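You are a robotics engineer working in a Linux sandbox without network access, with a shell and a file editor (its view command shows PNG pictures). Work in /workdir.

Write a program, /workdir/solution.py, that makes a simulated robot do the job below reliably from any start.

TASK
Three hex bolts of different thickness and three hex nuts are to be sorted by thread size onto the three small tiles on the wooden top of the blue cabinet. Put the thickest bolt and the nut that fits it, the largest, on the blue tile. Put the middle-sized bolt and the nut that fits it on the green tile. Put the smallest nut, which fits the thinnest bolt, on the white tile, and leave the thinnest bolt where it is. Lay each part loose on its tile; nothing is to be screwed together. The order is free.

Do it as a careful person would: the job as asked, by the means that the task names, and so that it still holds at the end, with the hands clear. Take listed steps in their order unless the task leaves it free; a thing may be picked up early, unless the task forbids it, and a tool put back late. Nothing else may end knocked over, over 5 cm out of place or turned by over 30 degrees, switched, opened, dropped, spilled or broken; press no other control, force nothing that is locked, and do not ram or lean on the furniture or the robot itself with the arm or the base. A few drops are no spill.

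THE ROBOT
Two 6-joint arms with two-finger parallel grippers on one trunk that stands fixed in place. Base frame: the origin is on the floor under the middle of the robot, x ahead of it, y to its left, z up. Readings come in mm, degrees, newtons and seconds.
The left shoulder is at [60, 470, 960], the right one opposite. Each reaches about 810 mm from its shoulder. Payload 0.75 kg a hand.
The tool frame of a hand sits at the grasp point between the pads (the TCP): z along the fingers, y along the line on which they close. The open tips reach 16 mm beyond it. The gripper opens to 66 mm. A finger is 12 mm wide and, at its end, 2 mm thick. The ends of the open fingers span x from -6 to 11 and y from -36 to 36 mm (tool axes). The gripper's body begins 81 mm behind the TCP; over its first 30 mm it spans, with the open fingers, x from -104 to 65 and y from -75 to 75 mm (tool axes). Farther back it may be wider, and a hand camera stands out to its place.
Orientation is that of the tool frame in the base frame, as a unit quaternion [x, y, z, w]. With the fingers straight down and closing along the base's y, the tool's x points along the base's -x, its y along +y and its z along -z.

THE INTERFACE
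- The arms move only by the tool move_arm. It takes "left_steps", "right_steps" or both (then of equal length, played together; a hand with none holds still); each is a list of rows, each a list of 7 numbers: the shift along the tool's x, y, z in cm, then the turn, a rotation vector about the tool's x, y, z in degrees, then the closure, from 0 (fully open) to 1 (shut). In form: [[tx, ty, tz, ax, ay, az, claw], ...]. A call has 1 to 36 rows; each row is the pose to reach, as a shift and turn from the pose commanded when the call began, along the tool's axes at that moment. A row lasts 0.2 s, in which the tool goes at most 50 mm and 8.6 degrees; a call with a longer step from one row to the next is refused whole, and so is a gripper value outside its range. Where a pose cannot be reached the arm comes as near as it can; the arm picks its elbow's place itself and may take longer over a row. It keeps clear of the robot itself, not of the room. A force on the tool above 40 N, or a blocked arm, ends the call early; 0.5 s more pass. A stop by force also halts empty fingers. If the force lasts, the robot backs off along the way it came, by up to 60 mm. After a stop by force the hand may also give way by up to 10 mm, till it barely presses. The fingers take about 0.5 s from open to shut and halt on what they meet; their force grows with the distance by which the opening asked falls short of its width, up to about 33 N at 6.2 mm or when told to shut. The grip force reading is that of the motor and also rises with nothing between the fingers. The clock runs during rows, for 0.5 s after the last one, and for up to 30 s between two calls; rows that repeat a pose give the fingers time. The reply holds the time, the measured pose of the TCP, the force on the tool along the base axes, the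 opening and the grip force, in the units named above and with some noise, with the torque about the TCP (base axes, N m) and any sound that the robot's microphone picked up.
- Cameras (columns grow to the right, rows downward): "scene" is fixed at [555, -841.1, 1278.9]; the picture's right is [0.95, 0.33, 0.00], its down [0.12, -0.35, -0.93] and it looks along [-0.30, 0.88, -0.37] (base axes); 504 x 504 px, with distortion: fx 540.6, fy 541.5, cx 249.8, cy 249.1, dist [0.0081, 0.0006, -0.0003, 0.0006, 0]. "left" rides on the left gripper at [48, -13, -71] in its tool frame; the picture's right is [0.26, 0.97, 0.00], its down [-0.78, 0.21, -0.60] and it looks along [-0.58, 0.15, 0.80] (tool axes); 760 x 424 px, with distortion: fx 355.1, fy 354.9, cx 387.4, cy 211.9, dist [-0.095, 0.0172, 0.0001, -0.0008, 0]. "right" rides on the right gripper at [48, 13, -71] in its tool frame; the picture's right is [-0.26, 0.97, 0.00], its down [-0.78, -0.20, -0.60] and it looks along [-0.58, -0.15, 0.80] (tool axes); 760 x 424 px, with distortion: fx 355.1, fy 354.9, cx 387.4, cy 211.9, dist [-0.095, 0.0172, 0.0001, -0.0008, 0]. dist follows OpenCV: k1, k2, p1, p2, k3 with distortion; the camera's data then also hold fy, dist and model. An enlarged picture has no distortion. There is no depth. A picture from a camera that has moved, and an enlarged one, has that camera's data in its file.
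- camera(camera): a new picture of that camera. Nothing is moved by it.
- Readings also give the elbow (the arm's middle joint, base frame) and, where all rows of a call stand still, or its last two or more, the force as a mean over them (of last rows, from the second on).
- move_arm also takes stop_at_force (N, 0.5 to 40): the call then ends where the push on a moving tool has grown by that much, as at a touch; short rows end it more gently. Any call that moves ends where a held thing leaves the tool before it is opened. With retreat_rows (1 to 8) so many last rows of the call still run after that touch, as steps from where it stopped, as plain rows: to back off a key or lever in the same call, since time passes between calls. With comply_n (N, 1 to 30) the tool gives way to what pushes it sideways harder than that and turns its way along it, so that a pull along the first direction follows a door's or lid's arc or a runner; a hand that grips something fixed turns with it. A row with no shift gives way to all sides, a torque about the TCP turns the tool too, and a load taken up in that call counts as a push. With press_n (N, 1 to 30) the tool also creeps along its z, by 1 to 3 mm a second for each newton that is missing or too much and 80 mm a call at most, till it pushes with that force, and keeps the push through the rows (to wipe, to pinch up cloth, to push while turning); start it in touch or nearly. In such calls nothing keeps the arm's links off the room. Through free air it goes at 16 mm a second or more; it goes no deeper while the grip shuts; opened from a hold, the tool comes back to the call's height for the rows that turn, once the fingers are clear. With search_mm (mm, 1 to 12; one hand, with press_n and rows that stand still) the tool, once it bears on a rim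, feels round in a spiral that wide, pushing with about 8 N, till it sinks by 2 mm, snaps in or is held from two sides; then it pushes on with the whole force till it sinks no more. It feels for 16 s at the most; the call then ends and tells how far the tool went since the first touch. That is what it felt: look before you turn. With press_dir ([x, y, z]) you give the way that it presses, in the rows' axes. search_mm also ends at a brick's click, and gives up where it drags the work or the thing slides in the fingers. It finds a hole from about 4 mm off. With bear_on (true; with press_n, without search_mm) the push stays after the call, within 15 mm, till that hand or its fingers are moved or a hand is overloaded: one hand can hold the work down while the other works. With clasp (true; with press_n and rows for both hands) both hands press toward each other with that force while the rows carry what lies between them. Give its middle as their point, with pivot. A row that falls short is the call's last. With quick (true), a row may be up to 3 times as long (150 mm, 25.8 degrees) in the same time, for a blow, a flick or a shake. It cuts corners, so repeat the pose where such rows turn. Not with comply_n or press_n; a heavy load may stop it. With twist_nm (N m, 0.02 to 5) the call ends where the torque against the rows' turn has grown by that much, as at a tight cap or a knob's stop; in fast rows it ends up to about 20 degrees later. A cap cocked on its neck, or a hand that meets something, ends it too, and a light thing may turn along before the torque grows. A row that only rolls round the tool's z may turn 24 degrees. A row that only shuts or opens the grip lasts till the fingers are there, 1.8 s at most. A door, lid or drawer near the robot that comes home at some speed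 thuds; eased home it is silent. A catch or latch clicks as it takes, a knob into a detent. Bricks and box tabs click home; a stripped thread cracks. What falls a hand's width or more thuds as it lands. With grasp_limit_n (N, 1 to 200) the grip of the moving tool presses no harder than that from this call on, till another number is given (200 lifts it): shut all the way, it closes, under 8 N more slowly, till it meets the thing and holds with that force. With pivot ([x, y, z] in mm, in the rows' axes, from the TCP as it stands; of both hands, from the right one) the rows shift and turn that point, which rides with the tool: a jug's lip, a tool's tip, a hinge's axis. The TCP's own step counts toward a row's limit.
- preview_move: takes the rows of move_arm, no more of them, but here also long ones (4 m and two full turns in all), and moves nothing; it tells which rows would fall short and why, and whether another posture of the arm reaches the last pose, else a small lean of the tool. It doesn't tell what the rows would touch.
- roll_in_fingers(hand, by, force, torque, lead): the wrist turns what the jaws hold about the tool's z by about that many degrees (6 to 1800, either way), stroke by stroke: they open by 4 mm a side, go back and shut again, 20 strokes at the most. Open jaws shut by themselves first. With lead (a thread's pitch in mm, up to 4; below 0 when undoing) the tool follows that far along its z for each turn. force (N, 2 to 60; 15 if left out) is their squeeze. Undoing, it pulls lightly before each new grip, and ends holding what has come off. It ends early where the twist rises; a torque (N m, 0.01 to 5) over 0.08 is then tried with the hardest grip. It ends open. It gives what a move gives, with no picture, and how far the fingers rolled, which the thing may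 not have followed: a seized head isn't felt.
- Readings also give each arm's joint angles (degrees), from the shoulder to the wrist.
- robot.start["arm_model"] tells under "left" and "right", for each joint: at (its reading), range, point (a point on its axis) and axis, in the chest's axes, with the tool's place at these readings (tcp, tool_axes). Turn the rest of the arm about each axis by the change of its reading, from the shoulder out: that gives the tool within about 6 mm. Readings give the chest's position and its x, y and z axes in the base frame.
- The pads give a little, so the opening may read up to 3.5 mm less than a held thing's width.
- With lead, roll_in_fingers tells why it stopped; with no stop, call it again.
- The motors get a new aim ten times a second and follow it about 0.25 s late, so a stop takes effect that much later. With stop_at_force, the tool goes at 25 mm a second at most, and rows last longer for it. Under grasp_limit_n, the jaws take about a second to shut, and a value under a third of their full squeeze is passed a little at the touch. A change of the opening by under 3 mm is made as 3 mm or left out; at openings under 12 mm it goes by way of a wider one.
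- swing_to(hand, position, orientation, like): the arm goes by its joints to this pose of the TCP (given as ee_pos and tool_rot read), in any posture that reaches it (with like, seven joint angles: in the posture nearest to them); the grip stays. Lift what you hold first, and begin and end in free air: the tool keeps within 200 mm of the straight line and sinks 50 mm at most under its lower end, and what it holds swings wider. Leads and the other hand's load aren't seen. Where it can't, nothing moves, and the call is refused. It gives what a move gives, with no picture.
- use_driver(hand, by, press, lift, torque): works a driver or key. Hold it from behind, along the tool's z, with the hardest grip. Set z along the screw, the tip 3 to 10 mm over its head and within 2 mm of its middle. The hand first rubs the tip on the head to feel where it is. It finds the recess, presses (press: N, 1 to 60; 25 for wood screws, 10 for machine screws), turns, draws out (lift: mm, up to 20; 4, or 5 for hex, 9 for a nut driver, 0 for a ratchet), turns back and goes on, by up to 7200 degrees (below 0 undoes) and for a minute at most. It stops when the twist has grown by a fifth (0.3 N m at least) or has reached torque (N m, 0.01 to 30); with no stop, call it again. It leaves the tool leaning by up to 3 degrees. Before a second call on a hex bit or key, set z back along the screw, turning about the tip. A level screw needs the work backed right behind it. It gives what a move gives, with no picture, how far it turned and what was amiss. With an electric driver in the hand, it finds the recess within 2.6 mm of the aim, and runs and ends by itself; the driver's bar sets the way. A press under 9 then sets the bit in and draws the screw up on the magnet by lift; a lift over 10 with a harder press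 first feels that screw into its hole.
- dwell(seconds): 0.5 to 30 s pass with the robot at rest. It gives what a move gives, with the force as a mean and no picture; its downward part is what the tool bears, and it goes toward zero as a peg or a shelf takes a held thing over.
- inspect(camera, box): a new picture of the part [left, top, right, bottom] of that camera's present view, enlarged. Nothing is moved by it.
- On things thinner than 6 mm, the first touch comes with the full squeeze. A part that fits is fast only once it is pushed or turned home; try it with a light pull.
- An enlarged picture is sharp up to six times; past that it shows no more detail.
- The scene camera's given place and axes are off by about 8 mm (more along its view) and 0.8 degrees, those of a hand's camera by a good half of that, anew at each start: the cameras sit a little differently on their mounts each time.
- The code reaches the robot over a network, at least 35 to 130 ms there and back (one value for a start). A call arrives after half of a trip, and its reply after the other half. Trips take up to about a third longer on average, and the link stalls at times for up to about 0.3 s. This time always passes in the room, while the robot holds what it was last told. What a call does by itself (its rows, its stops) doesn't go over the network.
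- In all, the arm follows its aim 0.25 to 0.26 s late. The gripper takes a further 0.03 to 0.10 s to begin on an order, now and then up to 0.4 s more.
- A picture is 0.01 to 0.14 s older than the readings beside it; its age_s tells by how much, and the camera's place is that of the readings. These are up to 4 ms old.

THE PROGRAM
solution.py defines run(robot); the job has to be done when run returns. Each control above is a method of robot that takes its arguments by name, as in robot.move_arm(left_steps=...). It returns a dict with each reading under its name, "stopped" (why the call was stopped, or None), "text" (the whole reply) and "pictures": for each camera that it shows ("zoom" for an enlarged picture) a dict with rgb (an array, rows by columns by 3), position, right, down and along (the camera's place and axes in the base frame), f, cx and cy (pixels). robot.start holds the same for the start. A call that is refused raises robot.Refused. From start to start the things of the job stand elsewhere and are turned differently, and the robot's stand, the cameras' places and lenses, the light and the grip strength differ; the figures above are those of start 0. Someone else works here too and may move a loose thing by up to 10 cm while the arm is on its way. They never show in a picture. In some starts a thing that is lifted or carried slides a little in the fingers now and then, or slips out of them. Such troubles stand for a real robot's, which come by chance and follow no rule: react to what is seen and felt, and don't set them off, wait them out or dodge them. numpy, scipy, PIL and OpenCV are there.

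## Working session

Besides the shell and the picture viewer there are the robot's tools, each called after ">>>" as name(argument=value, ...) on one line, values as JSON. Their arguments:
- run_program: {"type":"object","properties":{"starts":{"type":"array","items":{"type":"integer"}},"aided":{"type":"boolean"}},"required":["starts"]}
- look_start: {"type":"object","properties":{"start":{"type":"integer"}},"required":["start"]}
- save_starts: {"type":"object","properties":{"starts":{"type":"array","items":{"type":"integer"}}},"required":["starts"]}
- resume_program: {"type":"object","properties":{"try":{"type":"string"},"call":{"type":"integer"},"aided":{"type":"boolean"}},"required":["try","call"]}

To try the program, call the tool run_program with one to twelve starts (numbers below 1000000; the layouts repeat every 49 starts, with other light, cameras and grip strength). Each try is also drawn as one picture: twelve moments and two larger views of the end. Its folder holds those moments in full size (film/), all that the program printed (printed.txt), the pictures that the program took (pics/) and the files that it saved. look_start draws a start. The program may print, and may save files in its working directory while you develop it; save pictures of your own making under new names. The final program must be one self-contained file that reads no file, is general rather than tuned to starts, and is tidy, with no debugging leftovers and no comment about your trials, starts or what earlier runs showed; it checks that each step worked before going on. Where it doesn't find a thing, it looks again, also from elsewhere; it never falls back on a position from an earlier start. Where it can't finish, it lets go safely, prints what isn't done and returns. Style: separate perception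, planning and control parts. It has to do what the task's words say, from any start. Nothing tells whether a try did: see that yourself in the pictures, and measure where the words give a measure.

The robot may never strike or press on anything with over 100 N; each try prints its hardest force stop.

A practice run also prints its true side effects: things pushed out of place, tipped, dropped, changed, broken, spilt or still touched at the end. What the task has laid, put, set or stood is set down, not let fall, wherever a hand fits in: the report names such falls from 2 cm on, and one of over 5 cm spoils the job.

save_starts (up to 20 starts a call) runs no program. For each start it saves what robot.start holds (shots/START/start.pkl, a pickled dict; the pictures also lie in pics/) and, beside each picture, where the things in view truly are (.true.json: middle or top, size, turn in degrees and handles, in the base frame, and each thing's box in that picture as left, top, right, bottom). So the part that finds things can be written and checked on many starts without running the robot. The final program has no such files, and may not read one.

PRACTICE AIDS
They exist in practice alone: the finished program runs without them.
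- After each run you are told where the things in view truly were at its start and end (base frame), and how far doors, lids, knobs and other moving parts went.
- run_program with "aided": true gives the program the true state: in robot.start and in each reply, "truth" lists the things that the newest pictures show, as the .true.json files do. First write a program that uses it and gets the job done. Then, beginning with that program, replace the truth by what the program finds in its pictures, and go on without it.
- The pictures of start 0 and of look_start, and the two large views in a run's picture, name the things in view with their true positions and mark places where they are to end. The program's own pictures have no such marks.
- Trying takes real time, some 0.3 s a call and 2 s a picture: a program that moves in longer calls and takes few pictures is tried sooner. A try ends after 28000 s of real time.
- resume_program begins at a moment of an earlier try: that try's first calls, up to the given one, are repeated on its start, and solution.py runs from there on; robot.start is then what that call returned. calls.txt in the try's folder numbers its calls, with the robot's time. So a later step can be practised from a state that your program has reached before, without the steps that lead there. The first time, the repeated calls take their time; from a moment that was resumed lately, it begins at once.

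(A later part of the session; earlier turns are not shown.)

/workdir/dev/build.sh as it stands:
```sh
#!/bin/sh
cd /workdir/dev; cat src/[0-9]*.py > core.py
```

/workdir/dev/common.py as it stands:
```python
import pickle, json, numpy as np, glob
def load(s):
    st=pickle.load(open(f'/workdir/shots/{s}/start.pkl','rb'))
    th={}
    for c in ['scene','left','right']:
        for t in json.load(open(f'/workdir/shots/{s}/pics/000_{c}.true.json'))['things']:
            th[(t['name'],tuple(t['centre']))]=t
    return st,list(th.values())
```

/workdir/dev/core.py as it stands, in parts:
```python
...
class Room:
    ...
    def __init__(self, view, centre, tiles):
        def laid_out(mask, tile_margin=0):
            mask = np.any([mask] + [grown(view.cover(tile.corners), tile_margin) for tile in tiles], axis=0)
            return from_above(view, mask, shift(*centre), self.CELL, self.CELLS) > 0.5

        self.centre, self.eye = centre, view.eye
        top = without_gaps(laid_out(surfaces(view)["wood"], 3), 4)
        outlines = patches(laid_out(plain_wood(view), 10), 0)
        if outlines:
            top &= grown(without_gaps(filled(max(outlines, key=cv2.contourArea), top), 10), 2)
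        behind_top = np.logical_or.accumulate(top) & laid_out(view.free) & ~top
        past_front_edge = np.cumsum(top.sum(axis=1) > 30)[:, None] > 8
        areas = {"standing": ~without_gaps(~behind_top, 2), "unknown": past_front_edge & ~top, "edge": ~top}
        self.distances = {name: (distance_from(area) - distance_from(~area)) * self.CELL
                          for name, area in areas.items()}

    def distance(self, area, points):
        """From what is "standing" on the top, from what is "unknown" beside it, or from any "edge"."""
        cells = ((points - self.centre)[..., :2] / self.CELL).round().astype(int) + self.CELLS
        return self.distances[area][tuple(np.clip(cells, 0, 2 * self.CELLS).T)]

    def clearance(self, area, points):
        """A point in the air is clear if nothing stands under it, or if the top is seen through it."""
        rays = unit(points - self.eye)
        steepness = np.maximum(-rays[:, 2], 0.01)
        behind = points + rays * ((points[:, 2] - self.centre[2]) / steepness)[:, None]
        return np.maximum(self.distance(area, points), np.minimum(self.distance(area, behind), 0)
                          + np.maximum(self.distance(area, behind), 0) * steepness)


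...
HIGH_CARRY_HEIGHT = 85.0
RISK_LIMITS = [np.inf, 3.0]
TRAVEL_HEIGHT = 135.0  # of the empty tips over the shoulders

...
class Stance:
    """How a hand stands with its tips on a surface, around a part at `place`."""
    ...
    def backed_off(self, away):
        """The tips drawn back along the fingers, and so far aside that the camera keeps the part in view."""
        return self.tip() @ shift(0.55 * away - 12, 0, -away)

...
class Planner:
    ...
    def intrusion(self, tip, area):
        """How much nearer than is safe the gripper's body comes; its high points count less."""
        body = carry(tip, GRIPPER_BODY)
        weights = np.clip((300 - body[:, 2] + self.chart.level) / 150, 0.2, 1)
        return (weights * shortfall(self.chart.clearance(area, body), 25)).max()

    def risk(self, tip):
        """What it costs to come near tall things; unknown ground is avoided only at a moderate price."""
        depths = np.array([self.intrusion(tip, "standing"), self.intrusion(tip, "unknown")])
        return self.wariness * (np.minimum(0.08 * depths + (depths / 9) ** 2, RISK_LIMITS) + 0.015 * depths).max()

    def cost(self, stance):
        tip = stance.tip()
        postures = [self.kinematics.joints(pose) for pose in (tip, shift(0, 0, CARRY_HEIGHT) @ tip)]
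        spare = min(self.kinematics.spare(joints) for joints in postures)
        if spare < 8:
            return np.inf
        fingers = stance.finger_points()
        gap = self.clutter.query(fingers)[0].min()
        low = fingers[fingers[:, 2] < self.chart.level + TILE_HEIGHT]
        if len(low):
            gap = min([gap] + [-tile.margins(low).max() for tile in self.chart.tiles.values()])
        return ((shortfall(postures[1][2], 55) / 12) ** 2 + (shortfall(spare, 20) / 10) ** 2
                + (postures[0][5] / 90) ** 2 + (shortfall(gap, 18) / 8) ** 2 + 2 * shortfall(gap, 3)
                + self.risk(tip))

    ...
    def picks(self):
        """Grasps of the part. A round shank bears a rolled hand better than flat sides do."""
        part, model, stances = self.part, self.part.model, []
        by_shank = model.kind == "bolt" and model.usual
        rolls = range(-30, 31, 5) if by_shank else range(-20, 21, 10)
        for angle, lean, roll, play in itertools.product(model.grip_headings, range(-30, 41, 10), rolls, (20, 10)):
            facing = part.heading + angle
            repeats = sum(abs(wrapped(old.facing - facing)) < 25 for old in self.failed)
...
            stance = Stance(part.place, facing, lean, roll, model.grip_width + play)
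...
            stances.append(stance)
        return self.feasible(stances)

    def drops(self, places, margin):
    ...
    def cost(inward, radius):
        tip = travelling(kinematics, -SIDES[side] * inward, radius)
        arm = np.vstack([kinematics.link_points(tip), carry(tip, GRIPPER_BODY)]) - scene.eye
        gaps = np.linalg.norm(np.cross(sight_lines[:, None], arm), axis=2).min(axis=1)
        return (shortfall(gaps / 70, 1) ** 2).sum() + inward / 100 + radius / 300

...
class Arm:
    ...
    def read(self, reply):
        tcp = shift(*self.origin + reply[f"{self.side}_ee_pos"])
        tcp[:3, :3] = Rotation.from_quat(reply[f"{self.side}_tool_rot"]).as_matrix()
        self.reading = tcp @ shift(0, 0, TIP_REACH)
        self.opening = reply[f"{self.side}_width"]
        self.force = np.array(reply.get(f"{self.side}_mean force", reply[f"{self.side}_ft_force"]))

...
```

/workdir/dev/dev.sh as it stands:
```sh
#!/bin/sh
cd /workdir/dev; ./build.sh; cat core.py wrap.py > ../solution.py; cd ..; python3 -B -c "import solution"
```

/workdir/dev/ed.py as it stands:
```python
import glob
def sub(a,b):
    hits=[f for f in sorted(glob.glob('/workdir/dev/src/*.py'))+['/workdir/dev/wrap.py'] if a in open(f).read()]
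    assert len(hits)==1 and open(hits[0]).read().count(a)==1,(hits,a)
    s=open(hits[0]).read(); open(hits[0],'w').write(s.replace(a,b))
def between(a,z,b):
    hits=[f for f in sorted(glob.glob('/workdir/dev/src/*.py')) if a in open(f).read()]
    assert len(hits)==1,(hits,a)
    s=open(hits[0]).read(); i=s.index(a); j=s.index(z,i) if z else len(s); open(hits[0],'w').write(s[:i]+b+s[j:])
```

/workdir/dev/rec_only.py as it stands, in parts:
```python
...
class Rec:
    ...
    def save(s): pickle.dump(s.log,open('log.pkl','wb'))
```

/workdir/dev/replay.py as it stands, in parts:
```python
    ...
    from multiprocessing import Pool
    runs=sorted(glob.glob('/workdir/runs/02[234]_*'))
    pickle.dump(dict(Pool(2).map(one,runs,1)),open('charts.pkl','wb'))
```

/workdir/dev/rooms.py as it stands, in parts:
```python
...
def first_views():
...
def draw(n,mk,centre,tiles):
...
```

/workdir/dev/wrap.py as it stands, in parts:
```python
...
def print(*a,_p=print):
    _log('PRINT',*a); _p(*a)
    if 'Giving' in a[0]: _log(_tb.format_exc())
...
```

```bash
cd /workdir/dev && PYTHONPATH=. python3 - <<'E'
from ed import *
sub("repeats + self.risk(stance.backed_off(65))","repeats + self.risk(stance.backed_off(65)) / 2")
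sub("abs(roll) / 6 if by_shank","abs(roll) / 7 if by_shank")
E
./dev.sh; python3 plan_eval2.py; grep -n "zoom\|scene" /dev/null; cat ../runs/024_start41/pics/000_scene.json; python3 - <<'E'
import pickle,numpy as np
from common import load
D=pickle.load(open('charts.pkl','rb'))
for n,d in sorted(D.items()):
    st,th=load(n); tt=np.array([t['centre'] for t in th+load(n%49)[1] if t['name']=='wall tile'])+[0,0,4]
    p=d['tiles']['white'][:3,3]; o=min((p-t for t in tt),key=np.linalg.norm); print(n,o.round(),end='; ')
E
```

```text
27 ('bolt', 10) sidel pl-10 pr0 dl-10 margin28 gap99 spare43 tp42 td82 => sidel pl-20 pr5 dl-10 margin28 gap99 spare46 tp43 td82
27 ('nut', 10) sidel pl-10 pr0 dl-10 margin22 gap34 spare35 tp99 td99 => sidel pl-30 pr0 dl-10 margin22 gap34 spare35 tp99 td99
34 ('nut', 8) sider pl10 pr0 dl20 margin31 gap26 spare28 tp99 td99 => sider pl10 pr0 dl20 margin22 gap15 spare25 tp99 td99
37 ('bolt', 8) sider pl0 pr0 dl0 margin29 gap99 spare31 tp99 td99 => sider pl-10 pr0 dl-10 margin15 gap99 spare31 tp99 td99
14700 ('bolt', 8) sider pl0 pr0 dl0 margin27 gap99 spare38 tp99 td99 => sider pl-10 pr0 dl-10 margin16 gap83 spare29 tp99 td99
blind
21 ('bolt', 10) 70 -25 => 91 34
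21 ('nut', 10) 48 31 => 48 -13
22 ('nut', 10) 99 -10 => 84 31
30 ('bolt', 10) -16 99 => 23 92
31 ('nut', 10) 99 3 => 99 30
32 ('bolt', 10) -29 51 => 8 51
35 ('nut', 10) 99 3 => 99 32
37 ('nut', 10) 99 3 => 99 79
39 ('bolt', 10) 25 1 => 25 1
39 ('nut', 10) 97 -4 => 97 18
40 ('bolt', 10) 7 42 => 38 50
41 ('bolt', 10) 99 -3 => 99 34
14950 ('bolt', 10) 9 28 => 34 28
{"position": [540.7, -121.4, 1784.4], "right": [0.1377, 0.9905, 0.0], "down": [0.9521, -0.1324, -0.2757], "along": [-0.273, 0.038, -0.9613], "f": 541.6, "cx": 249.8, "cy": 249.1, "fy": 542.6, "dist": [0.0081, 0.0006, -0.0003, 0.0006, 0], "model": "radial", "age_s": 0.045}16 [-20.  14.  18.]; 20 [-2. 15.  2.]; 21 [ 2. -4.  1.]; 22 [ 9. -0. 20.]; 23 [-4. 10. 21.]; 24 [ 2. -5. 19.]; 25 [ 5. -7.  6.]; 26 [-5. -8. 27.]; 27 [ 2.  2. -0.]; 28 [-11.   5.  -0.]; 29 [-6. -6.  5.]; 30 [-17.  -8.   7.]; 31 [-2.  3. 23.]; 32 [11. 14. -6.]; 33 [ 2.  3. -2.]; 34 [-6.  8. 11.]; 35 [-0.  1. 19.]; 36 [ 10. -22.  -6.]; 37 [ 2. -8. -0.]; 38 [-10.  -5. -22.]; 39 [18.  2. 11.]; 40 [ -5. -14.  19.]; 41 [19. 22. 25.]; 42 [-4.  1.  2.]; 43 [27. -4.  4.]; 5301 [-20.  -3.  -2.]; 10100 [0. 4. 0.]; 14700 [-24.   4.   7.]; 14950 [-6. -7.  2.]; 15000 [-7.  2. -8.]; 15300 [-10. -12.   6.]; 19800 [-16.   2.   3.]; 
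```

>>> run_program(starts=[41,9832], aided=true)

```text
start 41: the program ran to its end; ended at 410 s after 218 calls; force stops 0; side effects: none; picture: runs/028_start41/film.png
truly, at the start (base frame, mm): size ten hex bolt middle [347.0, -22.0, 896.0], turned 170.0 degrees; wall tile middle [476.0, 59.0, 892.0], turned -25.0 degrees; size ten hex nut middle [409.0, -53.0, 892.0], turned -112.0 degrees; size eight hex bolt middle [344.0, -183.0, 894.0], turned 127.0 degrees; wall tile middle [460.0, -297.0, 892.0], turned 0.0 degrees; size eight hex nut middle [307.0, -297.0, 891.0], turned 56.0 degrees; size six hex nut middle [284.0, -158.0, 891.0], turned -40.0 degrees; wall tile middle [512.0, -149.0, 892.0], turned -133.0 degrees; tiling case right catch middle [389.0, 225.0, 986.0], turned to 0.0 degrees (shut 0.0, open 100.0); size six hex bolt middle [502.0, -160.0, 901.0], turned 137.0 degrees; top blue drawer middle [448.0, -27.0, 741.0], slid to 0.0 (shut 0.0, open 425.0); spray bottle middle [700.0, 63.0, 1023.0], turned -90.0 degrees; tiling case lid middle [528.0, 368.0, 1007.0], turned to -0.0 degrees (shut 0.0, open 100.0)
truly, at the end (base frame, mm): size ten hex bolt middle [438.0, 80.0, 904.0], turned -124.0 degrees; wall tile middle [476.0, 59.0, 892.0], turned -25.0 degrees; size ten hex nut middle [480.0, 55.0, 900.0], turned -70.0 degrees; size eight hex bolt middle [449.0, -301.0, 902.0], turned 10.0 degrees; wall tile middle [461.0, -301.0, 892.0], turned 1.0 degrees; size eight hex nut middle [501.0, -300.0, 899.0], turned 36.0 degrees; size six hex nut middle [490.0, -187.0, 899.0], turned -41.0 degrees; wall tile middle [512.0, -149.0, 892.0], turned -133.0 degrees; tiling case lid middle [528.0, 368.0, 1007.0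], turned to -0.0 degrees (shut 0.0, open 100.0); tiling case right catch middle [389.0, 225.0, 986.0], turned to 0.0 degrees (shut 0.0, open 100.0); tiling case middle [506.0, 361.0, 933.0], turned -86.0 degrees
truly, parts that move: tiling case right catch turns from 0 (shut) to 100 (open) degrees: 0 at the start, 0 to 0 on the way, 0 at the end; top blue drawer slides from 0 (shut) to 425 (open) mm: 0 at the start, 0 to 0 on the way, 0 at the end; tiling case lid turns from 0 (shut) to 100 (open) degrees: -0 at the start, -0 to -0 on the way, -0 at the end
M10 bolt: it lies well off its charted place; looking again.

start 9832: the program ran to its end; ended at 426 s after 224 calls; force stops 1, the hardest at 40 N; side effects: none; picture: runs/028_start9832/film.png
truly, at the start (base frame, mm): size ten hex bolt middle [309.0, 298.0, 896.0], turned 146.0 degrees; wall tile middle [438.0, 207.0, 892.0], turned 41.0 degrees; size ten hex nut middle [313.0, 135.0, 892.0], turned 151.0 degrees; size eight hex bolt middle [282.0, -25.0, 894.0], turned 173.0 degrees; wall tile middle [410.0, -100.0, 892.0], turned -22.0 degrees; size eight hex nut middle [263.0, -58.0, 891.0], turned 145.0 degrees; size six hex nut middle [269.0, 68.0, 891.0], turned 28.0 degrees; wall tile middle [401.0, 53.0, 892.0], turned -172.0 degrees; tiling case right catch middle [295.0, 412.0, 986.0], turned to 0.0 degrees (shut 0.0, open 100.0); size six hex bolt middle [386.0, 51.0, 901.0], turned 98.0 degrees; spray bottle middle [606.0, 250.0, 1023.0], turned -90.0 degrees; tiling case lid middle [434.0, 555.0, 1007.0], turned to -0.0 degrees (shut 0.0, open 100.0); tiling case middle [412.0, 548.0, 933.0], turned -86.0 degrees; top blue drawer middle [448.0, -27.0, 741.0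], slid to 0.0 (shut 0.0, open 425.0)
truly, at the end (base frame, mm): size ten hex bolt middle [452.0, 220.0, 904.0], turned 136.0 degrees; wall tile middle [438.0, 207.0, 892.0], turned 41.0 degrees; size ten hex nut middle [414.0, 186.0, 900.0], turned 172.0 degrees; size eight hex bolt middle [386.0, -89.0, 902.0], turned 170.0 degrees; wall tile middle [410.0, -100.0, 892.0], turned -22.0 degrees; size eight hex nut middle [439.0, -113.0, 899.0], turned 177.0 degrees; size six hex nut middle [431.0, 65.0, 899.0], turned 72.0 degrees; wall tile middle [401.0, 53.0, 892.0], turned -172.0 degrees; tiling case right catch middle [337.0, 390.0, 986.0], turned to 0.0 degrees (shut 0.0, open 100.0); tiling case lid middle [461.0, 547.0, 1007.0], turned to -0.0 degrees (shut 0.0, open 100.0); tiling case middle [440.0, 538.0, 933.0], turned -80.0 degrees
truly, parts that move: tiling case right catch turns from 0 (shut) to 100 (open) degrees: 0 at the start, 0 to 0 on the way, 0 at the end; tiling case lid turns from 0 (shut) to 100 (open) degrees: -0 at the start, -0 to -0 on the way, -0 at the end; top blue drawer slides from 0 (shut) to 425 (open) mm: 0 at the start, 0 to 0 on the way, 0 at the end; middle blue drawer slides from 0 (shut) to 425 (open) mm: 0 at the start, 0 to 0 on the way, 0 at the end
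M10 bolt: the left arm stopped: stopped in row 6 (left hand): the force on the tool passed its limit at 40 N (the readings are from after the stop); the commanded pose is now the measured one; looking again.
```

```bash
cd /workdir; grep -v "zoom" runs/028_start9832/trace.txt | awk '/PLAN b10/{p=1;n=0} p{print; n++} n>9{p=0}' | cut -c1-170; echo; grep -v "zoom" runs/028_start41/trace.txt | grep -E "PLAN|sight|PRINT|fingers" | head -14 | cut -c1-170; cd dev; python3 - <<'E'
from rooms import *
F=first_views()
ims=[cv2.resize(draw(n,*F[n])[60:140,30:150],None,fx=5,fy=5,interpolation=cv2.INTER_NEAREST) for n in (9832,)]
v=F[9832][0]()
Image.fromarray(np.hstack(ims+[cv2.resize(v.rgb,(400,400))])).save('v/rooms.png')
E
```

```text
 15   12.7 PLAN b10 left | pick [308.0 298.0 900.0] facing -33 lean 10 roll 0 open 30 cost 4.2 | drop [440.0 209.0 908.0] facing 25 lean 10 roll 0 open 24 cost 0.7 blue t
 16   38.9       mv l [ 297.5  270.7 1094.8] err [1.0 1.5 2.4] F [ -9.1   8.7 -10.7] w 66.0
 17   38.9 fingers 0.90 [-0.9 -1.6  0.2]
 18   41.8       mv l [262.1 327.8 987.1] err [-0.2  2.5  1.9] F [-0.1 -1.4  6.5] w 66.0
 19   41.8 sight 6 b10 -> b10 0.62 d [  6.3  -2.0 -11.3] yaw -1 tilt [-1.7  0.5]
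 20   44.9       mv l [295.3 306.6 938.2] err [-0.3 -0.9  4.0] F [-3.5 -0.0 11.4] w 42.0
 21   44.9 sight 7 b10 -> b10 0.70 d [-0.2 -0.8  0.9] yaw -0 tilt [-0.4  0.4]
 22   47.5 STOPPED stopped in row 6 (left hand): the force on the tool passed its limit at 40 N (the readings are from after the stop); the commanded pose is now the meas
 22   47.5 PRINT M10 bolt: the left arm stopped: stopped in row 6 (left hand): the force on the tool passed its limit at 40 N (the readings are from after the stop); the 
 23   49.2    text stops so far: 1, the hardest at 40 N
183  332.4 PLAN b10 left | pick [308.0 298.0 900.0] facing -33 lean 0 roll 30 open 30 cost 6.5 | drop [456.0 223.0 908.0] facing -47 lean 0 roll 0 open 24 cost 1.6 blue t
184  361.0       mv l [248.7 279.9 990.4] err [-1.3 -0.2  3.9] F [ 1.0 -1.2  6.2] w 65.5
185  361.0 sight 63 b10 -> b10 0.68 d [ 8.1 -0.3 -3.8] yaw -2 tilt [-1.0 -0.0]
186  363.8       mv l [288.7 287.0 942.8] err [-1.7 -1.5 -0.2] F [-0.6 -2.8  6.3] w 41.5
187  363.8 sight 64 b10 -> b10 0.77 d [-1.1 -0.2  1.1] yaw 0 tilt [0.4 1.1]
188  366.4       mv l [308.3 297.8 924.2] err [ 0.5 -1.2 -1.3] F [ 0.5 -2.6  7.4] w 29.5
189  366.4 sight 65 b10 -> b10 0.82 d [ 0.2 -0.0 -0.4] yaw -0 tilt [0.2 0.5]
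190  368.4       mv l [308.3 297.8 913.2] err [-0.7 -0.9  0.5] F [-0.2 -3.1  7.3] w 29.5
191  369.6       mv l [308.3 297.8 911.2] err [-0.3 -0.3 -0.3] F [ 0.5 -2.7  7.2] w 29.5
192  370.9       mv l [308.3 297.8 909.2] err [ 0.2  0.8 -0.0] F [ 0.2 -3.2  6.7] w 29.5

  0    0.0 fingers 0.99 [10.1 -2.3 -1.2]
  0    0.0 fingers 0.97 [ 6.1  2.8 -5.7]
 17   12.0 PLAN b10 left | pick [369.0   1.0 913.0] facing -10 lean 20 roll 0 open 30 cost 1.4 | drop [508.0  74.0 921.0] facing 4 lean 30 roll 0 open 24 cost 2.1 blue to
 19   42.8 sight 8 b10 -> b10 0.39 d [-27.4 -22.9 -28.7] yaw 4 tilt [0.2 1.0]
 19   42.8 PRINT M10 bolt: it lies well off its charted place; looking again.
 29   51.0 PLAN n10 left | pick [431.0 -30.0 913.0] facing -22 lean 30 roll 0 open 36 cost 3.6 | drop [508.0  74.0 921.0] facing 4 lean 30 roll 0 open 30 cost 1.4 blue to
 31   78.1 sight 16 n10 -> n10 0.83 d [-26.3 -22.3 -26.1] yaw -2 tilt [1.9 1.1]
 33   80.8 sight 17 n10 -> n10 0.83 d [2.8 0.0 1.0] yaw 1 tilt [ 0.1 -0.3]
 35   83.1 sight 18 n10 -> n10 0.83 d [ 1.0  0.8 -0.0] yaw -0 tilt [-0.1 -0.0]
 42   90.6 sight 19 n10 -> n10 0.87 d [0.1 0.2 0.2] yaw 0 tilt [ 0.1 -0.0]
 71  121.9 PLAN b8 right | pick [ 365.0 -157.0  913.0] facing 126 lean 0 roll 0 open 28 cost 0.8 | drop [ 468.0 -273.0  921.0] facing 9 lean 0 roll 0 open 22 cost 4.0 gre
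 73  150.7 sight 29 b8 -> b8 0.74 d [-10.6   5.3 -13.9] yaw 1 tilt [-0.5 -2.2]
 75  154.2 sight 30 b8 -> b8 0.69 d [ 2.1 -2.6 10.9] yaw 0 tilt [-0.1  0.8]
 77  156.4 sight 31 b8 -> b8 0.73 d [-0.1  0.1  0.2] yaw -0 tilt [-0.6  0.2]
```

View /workdir/dev/v/rooms.png

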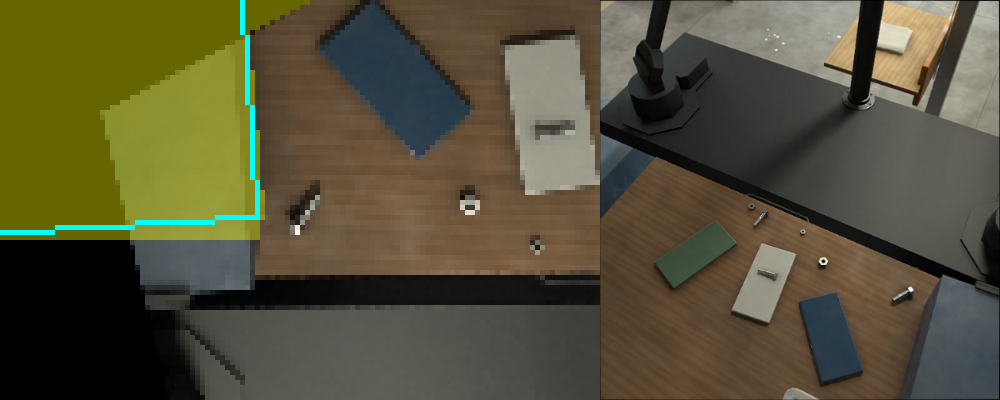

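```bash
cd /workdir/dev && PYTHONPATH=. python3 - <<'E'
from ed import *
sub('''        return np.maximum(self.distance(area, points), np.minimum(self.distance(area, behind), 0)
                          + np.maximum(self.distance(area, behind), 0) * steepness)
''','''        seen_through = self.distance("edge", behind)
        return np.maximum(self.distance(area, points), np.minimum(seen_through, seen_through * steepness))
''')
sub("np.cumsum(top.sum(axis=1) > 30)[:, None] > 8","np.cumsum(top.sum(axis=1) > 0.4 * top.sum(axis=1).max())[:, None] > 8")
sub('''            slant = (lean / (12 + min(model.height, 10))) ** 2 + (abs(roll) / 7 if by_shank else (roll / 8) ** 2)
            stance = Stance(part.place, facing, lean, roll, model.grip_width + play)
            stance.cost = slant + (20 - play) / 8 + repeats + self.risk(stance.backed_off(65)) / 2
''','''            stance = Stance(part.place, facing, lean, roll, model.grip_width + play)
            stance.cost = ((lean / (12 + min(model.height, 10))) ** 2 + (20 - play) / 8 + repeats
                           + (1.4 * abs(roll) / model.grip_width if by_shank else (roll / 8) ** 2)
                           + sum(self.risk(stance.backed_off(away)) for away in (30, 65)))
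''')
s=open('replay.py').read()
s=s.replace("st,th=load(n)\n    r=Fake","st,th=load(n if os.path.exists(f'/workdir/shots/{n}') else n%49)\n    r=Fake")
s=s.replace("runs=sorted(glob.glob('/workdir/runs/02[234]_*'))\n    pickle.dump(dict(Pool(2).map(one,runs,1)),","runs=['/workdir/runs/'+a for a in sys.argv[1:]]; old=pickle.load(open('charts.pkl','rb'))\n    pickle.dump({**old,**dict(Pool(2).map(one,runs,1))},")
open('replay.py','w').write(s)
E
./build.sh; python3 replay.py 027_start9832 027_start277 027_start228 021_start29700 021_start5151 021_start24600 | tr '\n' ';'; echo; python3 plan_eval2.py;  python3 plan_eval.py | grep -E "(true|app|way) +(-?[0-9]|1[0-9]|2[0-4])( |$)|r ?-?[1-9][0-9]? o|r +-?5 o|\[|l-[23]0|l 40 r  0 o .. c.* \| f"
```

```text
9832 [];277 [];29700 [];228 [];5151 [];24600 [];
34 ('nut', 8) sider pl10 pr0 dl20 margin31 gap26 spare28 tp99 td99 => sider pl10 pr0 dl20 margin22 gap15 spare25 tp99 td99
36 ('nut', 8) sider pl20 pr0 dl40 margin22 gap33 spare19 tp99 td99 => sider pl10 pr0 dl40 margin22 gap33 spare19 tp99 td99
37 ('bolt', 8) sider pl0 pr0 dl0 margin29 gap99 spare31 tp99 td99 => sider pl-10 pr0 dl-10 margin15 gap99 spare31 tp99 td99
41 ('nut', 8) sider pl0 pr0 dl0 margin22 gap28 spare47 tp99 td99 => sider pl-30 pr0 dl-10 margin22 gap28 spare34 tp99 td99
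9832 ('bolt', 10) sidel pl0 pr0 dl0 margin27 gap94 spare41 tp-29 td54 => sidel pl-10 pr30 dl-10 margin25 gap93 spare41 tp25 td95
14700 ('bolt', 8) sider pl0 pr0 dl0 margin27 gap99 spare38 tp99 td99 => sider pl-10 pr0 dl-10 margin16 gap83 spare29 tp99 td99
14700 ('nut', 8) sider pl0 pr0 dl0 margin22 gap40 spare43 tp99 td99 => sider pl-30 pr0 dl-10 margin22 gap39 spare39 tp99 td99
blind
21 ('bolt', 10) 70 -25 => 91 34
21 ('nut', 10) 48 31 => 48 -13
22 ('nut', 10) 99 -10 => 84 31
30 ('bolt', 10) 0 99 => 24 92
31 ('nut', 10) 99 3 => 99 30
32 ('bolt', 10) -29 51 => 8 51
35 ('nut', 10) 99 3 => 99 32
37 ('nut', 10) 99 3 => 99 79
39 ('bolt', 10) 25 1 => 25 1
39 ('nut', 10) 97 -4 => 97 18
40 ('bolt', 10) 7 42 => 38 50
41 ('bolt', 10) 99 -3 => 99 34
228 ('bolt', 10) -29 75 => 18 52
277 ('bolt', 10) -29 57 => 18 57
9832 ('bolt', 10) -29 54 => 25 95
14950 ('bolt', 10) 9 28 => 34 28
    21 n l | f -60 l 20 r  0 o 36 c 1.0 intr  0 true  76 | f  21 l 40 r  0 o 30 c 4.1 intr 11 true  19 | app  29 way  19 
    24 b l | f -32 l 10 r  0 o 30 c 0.4 intr  0 true  20 | f -66 l 10 r  0 o 24 c 2.3 intr  1 true  37 | app  18 way  20 
    30 b l | f  49 l 30 r  5 o 30 c 4.2 intr  0 true  23 | f  30 l 30 r  0 o 24 c 0.8 intr  0 true  90 | app  30 way  32 
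    32 b l | f -33 l  0 r 25 o 30 c 4.3 intr  4 true   8 | f  40 l  0 r  0 o 24 c 0.7 intr  0 true  50 | app   8 way  10 
    39 b l | f -84 l 20 r  0 o 30 c 1.1 intr  0 true  53 | f  27 l 30 r  0 o 24 c 2.7 intr  7 true  18 | app  11 way  18 
    39 n l | f -77 l 20 r  0 o 36 c 1.1 intr  0 true 122 | f  -1 l 30 r  0 o 30 c 3.8 intr 11 true  17 | app  89 way  17 
    41 n l | f -22 l 30 r  0 o 36 c 3.6 intr  0 true 114 | f  16 l 30 r  0 o 30 c 2.8 intr  1 true  22 | app 113 way  22 
   228 b l | f -33 l  0 r 30 o 30 c 4.3 intr  0 true  18 | f  39 l  0 r  0 o 24 c 0.8 intr  1 true  51 | app  18 way  19 
   277 b l | f -34 l  0 r 30 o 30 c 4.3 intr  0 true  18 | f  38 l  0 r  0 o 24 c 0.8 intr  1 true  56 | app  18 way  18 
  5301 b l | f-139 l 10 r  5 o 30 c 2.2 intr  0 true 128 | f -57 l 10 r  0 o 24 c 0.4 intr  0 true  45 | app  85 way  45 
  9832 b l | f -33 l-10 r 30 o 30 c 5.5 intr  0 true  24 | f-127 l-10 r  0 o 24 c 0.9 intr  0 true  94 | app  24 way  25 
 14700 b l | f -55 l 20 r  0 o 30 c 0.8 intr  0 true  44 | f -95 l 20 r  0 o 24 c 1.4 intr  1 true  33 | app  44 way  22 
 14950 b l | f-105 l  0 r  0 o 30 c 0.3 intr  0 true  57 | f   3 l 10 r  0 o 24 c 1.0 intr  4 true  27 | app  32 way  21 
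 29700 b l | f-127 l-20 r  0 o 30 c 1.3 intr  0 true 124 | f-123 l-10 r  0 o 24 c 1.1 intr  0 true 119 | app 124 way 100 
```

```bash
cd /workdir/dev && PYTHONPATH=. python3 - <<'E'
from ed import *
sub("RISK_LIMITS = [np.inf, 3.0]\n","")
between("    def risk(self, tip):","    def cost(",'''    def risk(self, tip):
        """What it costs to come near tall things; unknown ground is avoided only at a moderate price."""
        def price(area, limit):
            depth = self.intrusion(tip, area)
            return min(0.08 * depth + (depth / 9) ** 2, limit) + 0.015 * depth

        return self.wariness * max(price("standing", np.inf), price("unknown", 3.0))

''')
E
./dev.sh; sed -n '/^class Planner/,/^def overhead/p' core.py; awk 'length>120' core.py
```

```text
class Planner:
    """Weighs the ways in which one arm can move one part. Grasps that have failed on it make it more wary."""

    def __init__(self, side, kinematics, chart, part, failed_picks):
        self.side, self.kinematics, self.chart, self.part = side, kinematics, chart, part
        self.clutter = cKDTree(chart.clutter(apart_from=part))
        self.failed = [stance for stance in failed_picks if flat_distance(stance.place, part.place) < 15]
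        self.wariness = 1 + 2 * len(self.failed)

    def intrusion(self, tip, area):
        """How much nearer than is safe the gripper's body comes; its high points count less."""
        body = carry(tip, GRIPPER_BODY)
        weights = np.clip((300 - body[:, 2] + self.chart.level) / 150, 0.2, 1)
        return (weights * shortfall(self.chart.clearance(area, body), 25)).max()

    def risk(self, tip):
        """What it costs to come near tall things; unknown ground is avoided only at a moderate price."""
        def price(area, limit):
            depth = self.intrusion(tip, area)
            return min(0.08 * depth + (depth / 9) ** 2, limit) + 0.015 * depth

        return self.wariness * max(price("standing", np.inf), price("unknown", 3.0))

    def cost(self, stance):
        tip = stance.tip()
        postures = [self.kinematics.joints(pose) for pose in (tip, shift(0, 0, CARRY_HEIGHT) @ tip)]
        spare = min(self.kinematics.spare(joints) for joints in postures)
        if spare < 8:
            return np.inf
        fingers = stance.finger_points()
        gap = self.clutter.query(fingers)[0].min()
        low = fingers[fingers[:, 2] < self.chart.level + TILE_HEIGHT]
        if len(low):
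            gap = min([gap] + [-tile.margins(low).max() for tile in self.chart.tiles.values()])
        return ((shortfall(postures[1][2], 55) / 12) ** 2 + (shortfall(spare, 20) / 10) ** 2
                + (postures[0][5] / 90) ** 2 + (shortfall(gap, 18) / 8) ** 2 + 2 * shortfall(gap, 3)
                + self.risk(tip))

    def feasible(self, stances):
        costed = [replace(stance, cost=stance.cost + self.cost(stance)) for stance in stances]
        return [stance for stance in costed if stance.cost < np.inf]

    def picks(self):
        """Grasps of the part. A round shank bears a rolled hand better than flat sides do."""
        part, model, stances = self.part, self.part.model, []
        by_shank = model.kind == "bolt" and model.usual
        rolls = range(-30, 31, 5) if by_shank else range(-20, 21, 10)
        for angle, lean, roll, play in itertools.product(model.grip_headings, range(-30, 41, 10), rolls, (20, 10)):
            facing = part.heading + angle
            repeats = sum(abs(wrapped(old.facing - facing)) < 25 for old in self.failed)
            stance = Stance(part.place, facing, lean, roll, model.grip_width + play)
            stance.cost = ((lean / (12 + min(model.height, 10))) ** 2 + (20 - play) / 8 + repeats
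                           + (1.4 * abs(roll) / model.grip_width if by_shank else (roll / 8) ** 2)
                           + sum(self.risk(stance.backed_off(away)) for away in (30, 65)))
            stances.append(stance)
        return self.feasible(stances)

    def drops(self, places, margin):
        """For each lean, the best way to set the part down. `margin` tells how safely points lie."""
        model, options = self.part.model, []
        half_length, half_width = np.abs(model.points[:, :2]).max(axis=0)
        footprint = [[x * half_length, y * half_width, 4] for x in (-1, -0.5, 0, 0.5, 1) for y in (-1, 1)]
        for place, swing in itertools.product(places, range(-90, 91, 15)):
            facing = self.kinematics.azimuth(place) + swing
            points = carry(shift(*place) @ turn("z", facing), footprint)
            inside, gap = margin(points), self.clutter.query(points)[0].min()
            if inside > 8 and gap > 6:
                options.append((place, facing, (shortfall(inside, 26) / 9) ** 2 + (shortfall(gap, 32) / 11) ** 2))
        by_lean = [self.feasible(Stance(place, facing, lean, 0, model.grip_width + 14, cost)
                                 for place, facing, cost in options) for lean in range(-10, 51, 10)]
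        return [min(stances, key=lambda stance: stance.cost) for stances in by_lean if stances]

    def transfers(self, tile):
        """Ways to take the part to the tile."""
        grid = itertools.product(range(-55, 56, 11), (-9, 0, 9), [0])
        return self.paired(self.picks(), carry(tile.pose, list(grid)), tile.margin, tile)

    def relays(self):
        """Ways to take the part to the bare wood midway between the arms, where both reach it."""
        def margin(points):
            return min([self.chart.room.distance("edge", points).min()]
                       + [-tile.margins(points).max() for tile in self.chart.tiles.values()]) - 15

        grid = np.array(list(itertools.product(range(250, 480, 25), range(-75, 76, 25), [self.chart.level])))
        return self.paired(self.picks(), grid[flat_distance(grid, self.part.place) > 30], margin, None)

    def paired(self, picks, places, margin, tile):
        """A part comes down tilted by the change of lean, which a long one bears less well."""
        tolerance = 11 if self.part.model.kind == "bolt" else 17
        return [Transfer(self.side, self.part, pick, drop, tile,
                         pick.cost + drop.cost + (drop.lean / 28) ** 2 + ((drop.lean - pick.lean) / tolerance) ** 2)
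                for drop in (self.drops(places, margin) if picks else []) for pick in picks]

    def detour(self, transfer):
        """How far off the straight way the part has to be carried for the gripper to stay clear.

        Going round is better than going over, since a part that slips then falls little.
        """
        kinematics = self.kinematics
        first, last = (stance.tip(CARRY_HEIGHT) for stance in (transfer.pick, transfer.drop))
        bearable = max(self.intrusion(first, "standing"), self.intrusion(last, "standing"), 4) + 4
        sideways = [carry(turn("z", angle), [far, 0, 0]) for far in (25, 50) for angle in range(0, 360, 45)]
        for offset in [np.zeros(3)] + sideways:
            corners = [nudged(first, offset), nudged(last, offset)]
            if offset.any() and min(self.chart.inset(corner[:3, 3]) for corner in corners) < 20:
                continue
            way = [joints for start, goal in zip([first] + corners, corners + [last])
                   for joints in kinematics.line(start, goal, 10)]
            if all(kinematics.spare(joints) > 0 and self.intrusion(kinematics.tip(joints), "standing") <= bearable
                   for joints in way):
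                return offset
        return (HIGH_CARRY_HEIGHT - CARRY_HEIGHT) * UP


def plan_transfer(planners, tile):
    """The best way to the tile or, if there is no good one, to a place from which there may be."""
    options = [transfer for planner in planners for transfer in planner.transfers(tile)]
    if not options:
        options = [transfer for planner in planners for transfer in planner.relays()]
    if not options:
        raise Setback("no arm reaches it")
    return min(options, key=lambda transfer: transfer.cost)


def overhead(kinematics, tip):
```

>>> run_program(starts=[9832,90,86,88], aided=true)

```text
start 9832: the program ran to its end; ended at 389 s after 200 calls; force stops 0; side effects: none; picture: runs/029_start9832/film.png
truly, at the start (base frame, mm): size ten hex bolt middle [309.0, 298.0, 896.0], turned 146.0 degrees; wall tile middle [438.0, 207.0, 892.0], turned 41.0 degrees; size ten hex nut middle [313.0, 135.0, 892.0], turned 151.0 degrees; size eight hex bolt middle [282.0, -25.0, 894.0], turned 173.0 degrees; wall tile middle [410.0, -100.0, 892.0], turned -22.0 degrees; size eight hex nut middle [263.0, -58.0, 891.0], turned 145.0 degrees; size six hex nut middle [269.0, 68.0, 891.0], turned 28.0 degrees; wall tile middle [401.0, 53.0, 892.0], turned -172.0 degrees; tiling case right catch middle [295.0, 412.0, 986.0], turned to 0.0 degrees (shut 0.0, open 100.0); size six hex bolt middle [386.0, 51.0, 901.0], turned 98.0 degrees; spray bottle middle [606.0, 250.0, 1023.0], turned -90.0 degrees; tiling case lid middle [434.0, 555.0, 1007.0], turned to -0.0 degrees (shut 0.0, open 100.0); tiling case middle [412.0, 548.0, 933.0], turned -86.0 degrees; top blue drawer middle [448.0, -27.0, 741.0], slid to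 0.0 (shut 0.0, open 425.0)
truly, at the end (base frame, mm): size ten hex bolt middle [422.0, 196.0, 904.0], turned 56.0 degrees; wall tile middle [438.0, 207.0, 892.0], turned 41.0 degrees; size ten hex nut middle [463.0, 243.0, 900.0], turned 91.0 degrees; size eight hex bolt middle [390.0, -92.0, 902.0], turned 170.0 degrees; wall tile middle [410.0, -100.0, 892.0], turned -22.0 degrees; size eight hex nut middle [449.0, -117.0, 899.0], turned 176.0 degrees; size six hex nut middle [428.0, 67.0, 899.0], turned 71.0 degrees; wall tile middle [401.0, 53.0, 892.0], turned -172.0 degrees; tiling case right catch middle [295.0, 412.0, 986.0], turned to 0.0 degrees (shut 0.0, open 100.0); tiling case lid middle [434.0, 555.0, 1007.0], turned to -0.0 degrees (shut 0.0, open 100.0); tiling case middle [412.0, 548.0, 933.0], turned -86.0 degrees
truly, parts that move: tiling case right catch turns from 0 (shut) to 100 (open) degrees: 0 at the start, 0 to 0 on the way, 0 at the end; tiling case lid turns from 0 (shut) to 100 (open) degrees: -0 at the start, -0 to -0 on the way, -0 at the end; top blue drawer slides from 0 (shut) to 425 (open) mm: 0 at the start, 0 to 0 on the way, 0 at the end; middle blue drawer slides from 0 (shut) to 425 (open) mm: 0 at the start, 0 to 0 on the way, 0 at the end

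start 90: the program ran to its end; ended at 362 s after 199 calls; force stops 0; side effects: none; picture: runs/029_start90/film.png
truly, at the start (base frame, mm): size ten hex bolt middle [347.0, -22.0, 896.0], turned 170.0 degrees; wall tile middle [476.0, 59.0, 892.0], turned -25.0 degrees; size ten hex nut middle [409.0, -53.0, 892.0], turned -112.0 degrees; size eight hex bolt middle [344.0, -183.0, 894.0], turned 127.0 degrees; wall tile middle [460.0, -297.0, 892.0], turned 0.0 degrees; size eight hex nut middle [307.0, -297.0, 891.0], turned 56.0 degrees; size six hex nut middle [284.0, -158.0, 891.0], turned -40.0 degrees; wall tile middle [512.0, -149.0, 892.0], turned -133.0 degrees; tiling case right catch middle [389.0, 225.0, 986.0], turned to 0.0 degrees (shut 0.0, open 100.0); size six hex bolt middle [502.0, -160.0, 901.0], turned 137.0 degrees; top blue drawer middle [448.0, -27.0, 741.0], slid to 0.0 (shut 0.0, open 425.0); spray bottle middle [700.0, 63.0, 1023.0], turned -90.0 degrees; tiling case lid middle [528.0, 368.0, 1007.0], turned to -0.0 degrees (shut 0.0, open 100.0)
truly, at the end (base frame, mm): size ten hex bolt middle [495.0, 51.0, 904.0], turned -177.0 degrees; wall tile middle [476.0, 59.0, 892.0], turned -25.0 degrees; size ten hex nut middle [434.0, 80.0, 900.0], turned -94.0 degrees; size eight hex bolt middle [429.0, -289.0, 902.0], turned 177.0 degrees; wall tile middle [460.0, -297.0, 892.0], turned 0.0 degrees; size eight hex nut middle [505.0, -289.0, 899.0], turned 97.0 degrees; size six hex nut middle [482.0, -182.0, 899.0], turned -40.0 degrees; wall tile middle [512.0, -149.0, 892.0], turned -133.0 degrees; tiling case lid middle [528.0, 368.0, 1007.0], turned to -0.0 degrees (shut 0.0, open 100.0); tiling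 case right catch middle [389.0, 225.0, 986.0], turned to 0.0 degrees (shut 0.0, open 100.0); tiling case middle [506.0, 361.0, 933.0], turned -86.0 degrees
truly, parts that move: tiling case right catch turns from 0 (shut) to 100 (open) degrees: 0 at the start, 0 to 0 on the way, 0 at the end; top blue drawer slides from 0 (shut) to 425 (open) mm: 0 at the start, 0 to 0 on the way, 0 at the end; tiling case lid turns from 0 (shut) to 100 (open) degrees: -0 at the start, -0 to -0 on the way, -0 at the end; middle blue drawer slides from 0 (shut) to 425 (open) mm: 0 at the start, 0 to 0 on the way, 0 at the end; tiling case left catch turns from 0 (shut) to 100 (open) degrees: 0 at the start, 0 to 0 on the way, 0 at the end

start 86: the program ran to its end; ended at 606 s after 328 calls; force stops 0; side effects: none; picture: runs/029_start86/film.png
truly, at the start (base frame, mm): size ten hex bolt middle [291.0, 107.0, 896.0], turned -23.0 degrees; wall tile middle [471.0, 209.0, 892.0], turned -75.0 degrees; size ten hex nut middle [257.0, 63.0, 892.0], turned 22.0 degrees; size eight hex bolt middle [295.0, -81.0, 894.0], turned -147.0 degrees; wall tile middle [519.0, -204.0, 892.0], turned -175.0 degrees; size eight hex nut middle [307.0, -131.0, 891.0], turned -179.0 degrees; size six hex nut middle [318.0, 13.0, 891.0], turned 54.0 degrees; wall tile middle [444.0, 5.0, 892.0], turned 109.0 degrees; size six hex bolt middle [439.0, 19.0, 901.0], turned 19.0 degrees; tiling case right catch middle [389.0, 383.0, 986.0], turned to 0.0 degrees (shut 0.0, open 100.0); top blue drawer middle [448.0, 23.0, 741.0], slid to 0.0 (shut 0.0, open 425.0)
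truly, at the end (base frame, mm): size ten hex bolt middle [476.0, 189.0, 904.0], turned -66.0 degrees; wall tile middle [471.0, 209.0, 892.0], turned -75.0 degrees; size ten hex nut middle [460.0, 247.0, 900.0], turned 29.0 degrees; size eight hex bolt middle [473.0, -205.0, 902.0], turned -81.0 degrees; wall tile middle [519.0, -204.0, 892.0], turned -175.0 degrees; size eight hex nut middle [527.0, -192.0, 899.0], turned 127.0 degrees; size six hex nut middle [453.0, -31.0, 899.0], turned 110.0 degrees; wall tile middle [442.0, 7.0, 892.0], turned 109.0 degrees; tiling case right catch middle [389.0, 383.0, 986.0], turned to 0.0 degrees (shut 0.0, open 100.0); tiling case lid middle [528.0, 526.0, 1007.0], turned to -0.0 degrees (shut 0.0, open 100.0); tiling case middle [506.0, 519.0, 933.0], turned -86.0 degrees
truly, parts that move: tiling case right catch turns from 0 (shut) to 100 (open) degrees: 0 at the start, 0 to 0 on the way, 0 at the end; top blue drawer slides from 0 (shut) to 425 (open) mm: 0 at the start, 0 to 0 on the way, 0 at the end; tiling case lid turns from 0 (shut) to 100 (open) degrees: -0 at the start, -0 to -0 on the way, -0 at the end; middle blue drawer slides from 0 (shut) to 425 (open) mm: 0 at the start, 0 to 0 on the way, 0 at the end
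M6 nut: it lies well off its charted place; looking again.

start 88: the program ran to its end; ended at 441 s after 220 calls; force stops 0; side effects: none; picture: runs/029_start88/film.png
truly, at the start (base frame, mm): size ten hex bolt middle [380.0, 92.0, 896.0], turned 97.0 degrees; wall tile middle [537.0, 160.0, 892.0], turned 177.0 degrees; size ten hex nut middle [317.0, 55.0, 892.0], turned 133.0 degrees; size eight hex bolt middle [347.0, -86.0, 894.0], turned 73.0 degrees; wall tile middle [519.0, -230.0, 892.0], turned 111.0 degrees; size eight hex nut middle [310.0, -155.0, 891.0], turned 117.0 degrees; size six hex nut middle [367.0, -36.0, 891.0], turned -61.0 degrees; wall tile middle [501.0, -40.0, 892.0], turned 88.0 degrees; tiling case right catch middle [439.0, 306.0, 986.0], turned to 0.0 degrees (shut 0.0, open 100.0); size six hex bolt middle [501.0, -25.0, 901.0], turned -2.0 degrees; top blue drawer middle [498.0, -27.0, 741.0], slid to 0.0 (shut 0.0, open 425.0)
truly, at the end (base frame, mm): size ten hex bolt middle [506.0, 163.0, 904.0], turned -155.0 degrees; wall tile middle [537.0, 160.0, 892.0], turned 177.0 degrees; size ten hex nut middle [574.0, 149.0, 900.0], turned -138.0 degrees; size eight hex bolt middle [511.0, -210.0, 902.0], turned 88.0 degrees; wall tile middle [518.0, -228.0, 892.0], turned 111.0 degrees; size eight hex nut middle [533.0, -267.0, 899.0], turned 140.0 degrees; size six hex nut middle [500.0, -84.0, 899.0], turned -50.0 degrees; wall tile middle [501.0, -40.0, 892.0], turned 88.0 degrees; tiling case right catch middle [439.0, 306.0, 986.0], turned to 0.0 degrees (shut 0.0, open 100.0); tiling case lid middle [578.0, 449.0, 1007.0], turned to -0.0 degrees (shut 0.0, open 100.0); tiling case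 middle [556.0, 442.0, 933.0], turned -86.0 degrees
truly, parts that move: tiling case right catch turns from 0 (shut) to 100 (open) degrees: 0 at the start, 0 to 0 on the way, 0 at the end; top blue drawer slides from 0 (shut) to 425 (open) mm: 0 at the start, 0 to 0 on the way, 0 at the end; tiling case lid turns from 0 (shut) to 100 (open) degrees: -0 at the start, -0 to -0 on the way, -0 at the end; middle blue drawer slides from 0 (shut) to 425 (open) mm: 0 at the start, 0 to 0 on the way, 0 at the end
```

```bash
cd /workdir; grep -E "PLAN|PRINT|CHART" runs/029_start86/trace.txt | cut -c1-200; grep -B3 -A1 "PRINT" runs/029_start86/trace.txt | cut -c1-170; grep -E "touch" runs/029_start86/trace.txt | cut -c1-150; grep -h "PLAN n8" runs/029_start90/trace.txt | cut -c1-200
```

```text
 16   12.6 CHART b6:0.60[426  19 900] b8:0.60[279 -84 892] b10:0.63[276 104 892] n6:0.83[303  11 892] n8:0.75[ 293 -132  892] n10:0.84[242  60 892] missing []
 16   12.6 PLAN b10 left | pick [276.0 104.0 892.0] facing -24 lean 0 roll 0 open 30 cost 0.2 | drop [459.0 185.0 900.0] facing -65 lean 0 roll 0 open 24 cost 0.1 blue total 0.3
 60   93.6 CHART b6:0.60[426  19 900] b8:0.62[279 -84 892] b10:0.67[459 187 900] n6:0.83[303  11 892] n8:0.74[ 293 -132  892] n10:0.84[241  60 892] missing []
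 60   93.6 PLAN n10 left | pick [241.0  60.0 892.0] facing -68 lean -10 roll 0 open 36 cost 0.2 | drop [444.0 238.0 900.0] facing -89 lean -10 roll 0 open 30 cost 2.5 blue total 2.9
106  176.1 CHART b6:0.59[426  19 900] b8:0.61[279 -84 892] b10:0.69[459 187 900] n6:0.83[303  11 892] n8:0.75[ 293 -132  892] n10:0.82[442 245 900] missing []
106  176.1 PLAN b8 right | pick [279.0 -84.0 892.0] facing 34 lean -10 roll 0 open 28 cost 0.3 | drop [ 460.0 -206.0  900.0] facing 93 lean -10 roll 0 open 22 cost 3.0 green total 3.4
166  304.9 CHART b6:0.58[426  19 900] b8:0.65[ 461 -200  900] b10:0.68[459 187 900] n6:0.83[303  11 892] n8:0.74[ 293 -132  892] n10:0.81[442 245 900] missing []
166  304.9 PLAN n8 right | pick [ 293.0 -132.0  892.0] facing 32 lean 10 roll 0 open 33 cost 0.4 | drop [ 514.0 -192.0  900.0] facing -29 lean 20 roll 0 open 27 cost 1.5 green total 2.7
227  415.9 CHART b6:0.60[426  19 900] b8:0.69[ 459 -200  900] b10:0.69[459 187 900] n6:0.83[325  32 892] n8:0.62[ 513 -190  900] n10:0.81[442 245 900] missing []
227  415.9 PLAN n6 right | pick [325.0  32.0 892.0] facing 19 lean 20 roll 0 open 30 cost 2.0 | drop [443.0 -37.0 900.0] facing 47 lean 20 roll 0 open 24 cost 0.2 white total 2.6
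229  423.9 PRINT M6 nut: it lies well off its charted place; looking again.
264  492.2 CHART b6:0.58[426  19 900] b8:0.67[ 459 -200  900] b10:0.69[459 187 900] n6:0.83[303  11 892] n8:0.61[ 513 -190  900] n10:0.82[442 245 900] missing []
264  492.2 PLAN n6 right | pick [303.0  11.0 892.0] facing 24 lean 10 roll 0 open 30 cost 0.7 | drop [443.0 -37.0 900.0] facing 47 lean 20 roll 0 open 24 cost 0.2 white total 1.7
328  606.4 CHART b6:0.58[425  20 900] b8:0.67[ 460 -201  900] b10:0.69[459 187 900] n6:0.77[438 -31 900] n8:0.62[ 513 -190  900] n10:0.80[442 245 900] missing []
227  415.9 PLAN n6 right | pick [325.0  32.0 892.0] facing 19 lean 20 roll 0 open 30 cost 2.0 | drop [443.0 -37.0 900.0] facing 47 lean 20 roll 0 open 24 cost 0.2 white t
228  423.9       mv r [260.8   9.5 969.6] err [-1.0  0.7 -3.4] F [-0.3 -0.0  4.6] w 65.7
229  423.9 sight 99 n6 -> n6 0.78 d [-20.7 -25.3  -0.8] yaw -3 tilt [-0.1  0.8]
229  423.9 PRINT M6 nut: it lies well off its charted place; looking again.
230  426.2       mv r [259.1  10.3 990.9] err [ 0.2 -0.6  2.4] F [  0.7  -0.8 -10.1] w 65.7
 36   67.3 touch [-0.2 -0.6  0.4] F [ 0.9 -1.0 -2.6] fric 8.0 origin [-18.3  -5.8   3.2] tilt [ 1.8 -0.7]
 49   84.4 touch [-0.1  0.5  0.2] F [-5.0  3.6 -3.9] fric 8.0 origin [-18.5  -6.6   3.5] tilt [ 2.1 -0.7]
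 81  147.0 touch [-0.8 -0.8 -0.4] F [-0.7  4.5 -0.3] fric 8.8 origin [-12.2 -10.4   1.5] tilt [3.1 0.1]
 95  166.0 touch [ 0.1  0.9 -1.3] F [-7.1  3.3 -3.7] fric 8.8 origin [-14.7  -8.2   1.6] tilt [ 2.6 -0.6]
116  220.2 touch [0.9 0.3 1.0] F [-3.3 -6.6 -2.1] fric 6.6 origin [-16.7  -1.8   3.8] tilt [-0.0 -0.2]
129  237.3 touch [0.7 0.8 0.4] F [-4.7 -4.5 -4.2] fric 6.6 origin [-17.0  -2.1   3.7] tilt [-0.1 -0.2]
178  323.9 touch [0.3 0.3 0.3] F [2.0 4.4 1.1] fric 7.2 origin [-18.5   2.3   2.8] tilt [-0.9 -0.9]
190  339.8 touch [0.8 0.8 1.0] F [7.7 7.8 1.5] fric 7.2 origin [-18.6   2.9   2.7] tilt [-1.0 -1.0]
277  513.6 touch [ 0.2  0.5 -0.3] F [ 0.4  0.3 -0.6] fric 7.2 origin [-21.8   0.0   1.5] tilt [-0.4 -1.2]
292  532.4 touch [1.2 1.6 0.6] F [ 2.1  1.8 -2.7] fric 7.2 origin [-21.8   1.6   1.7] tilt [-0.6 -1.2]
126  215.1 PLAN n8 right | pick [ 328.0 -300.0  897.0] facing -94 lean 40 roll 0 open 33 cost 8.4 | drop [ 523.0 -292.0  905.0] facing -52 lean 40 roll 0 open 27 cost 2.2 green total 12.6
```

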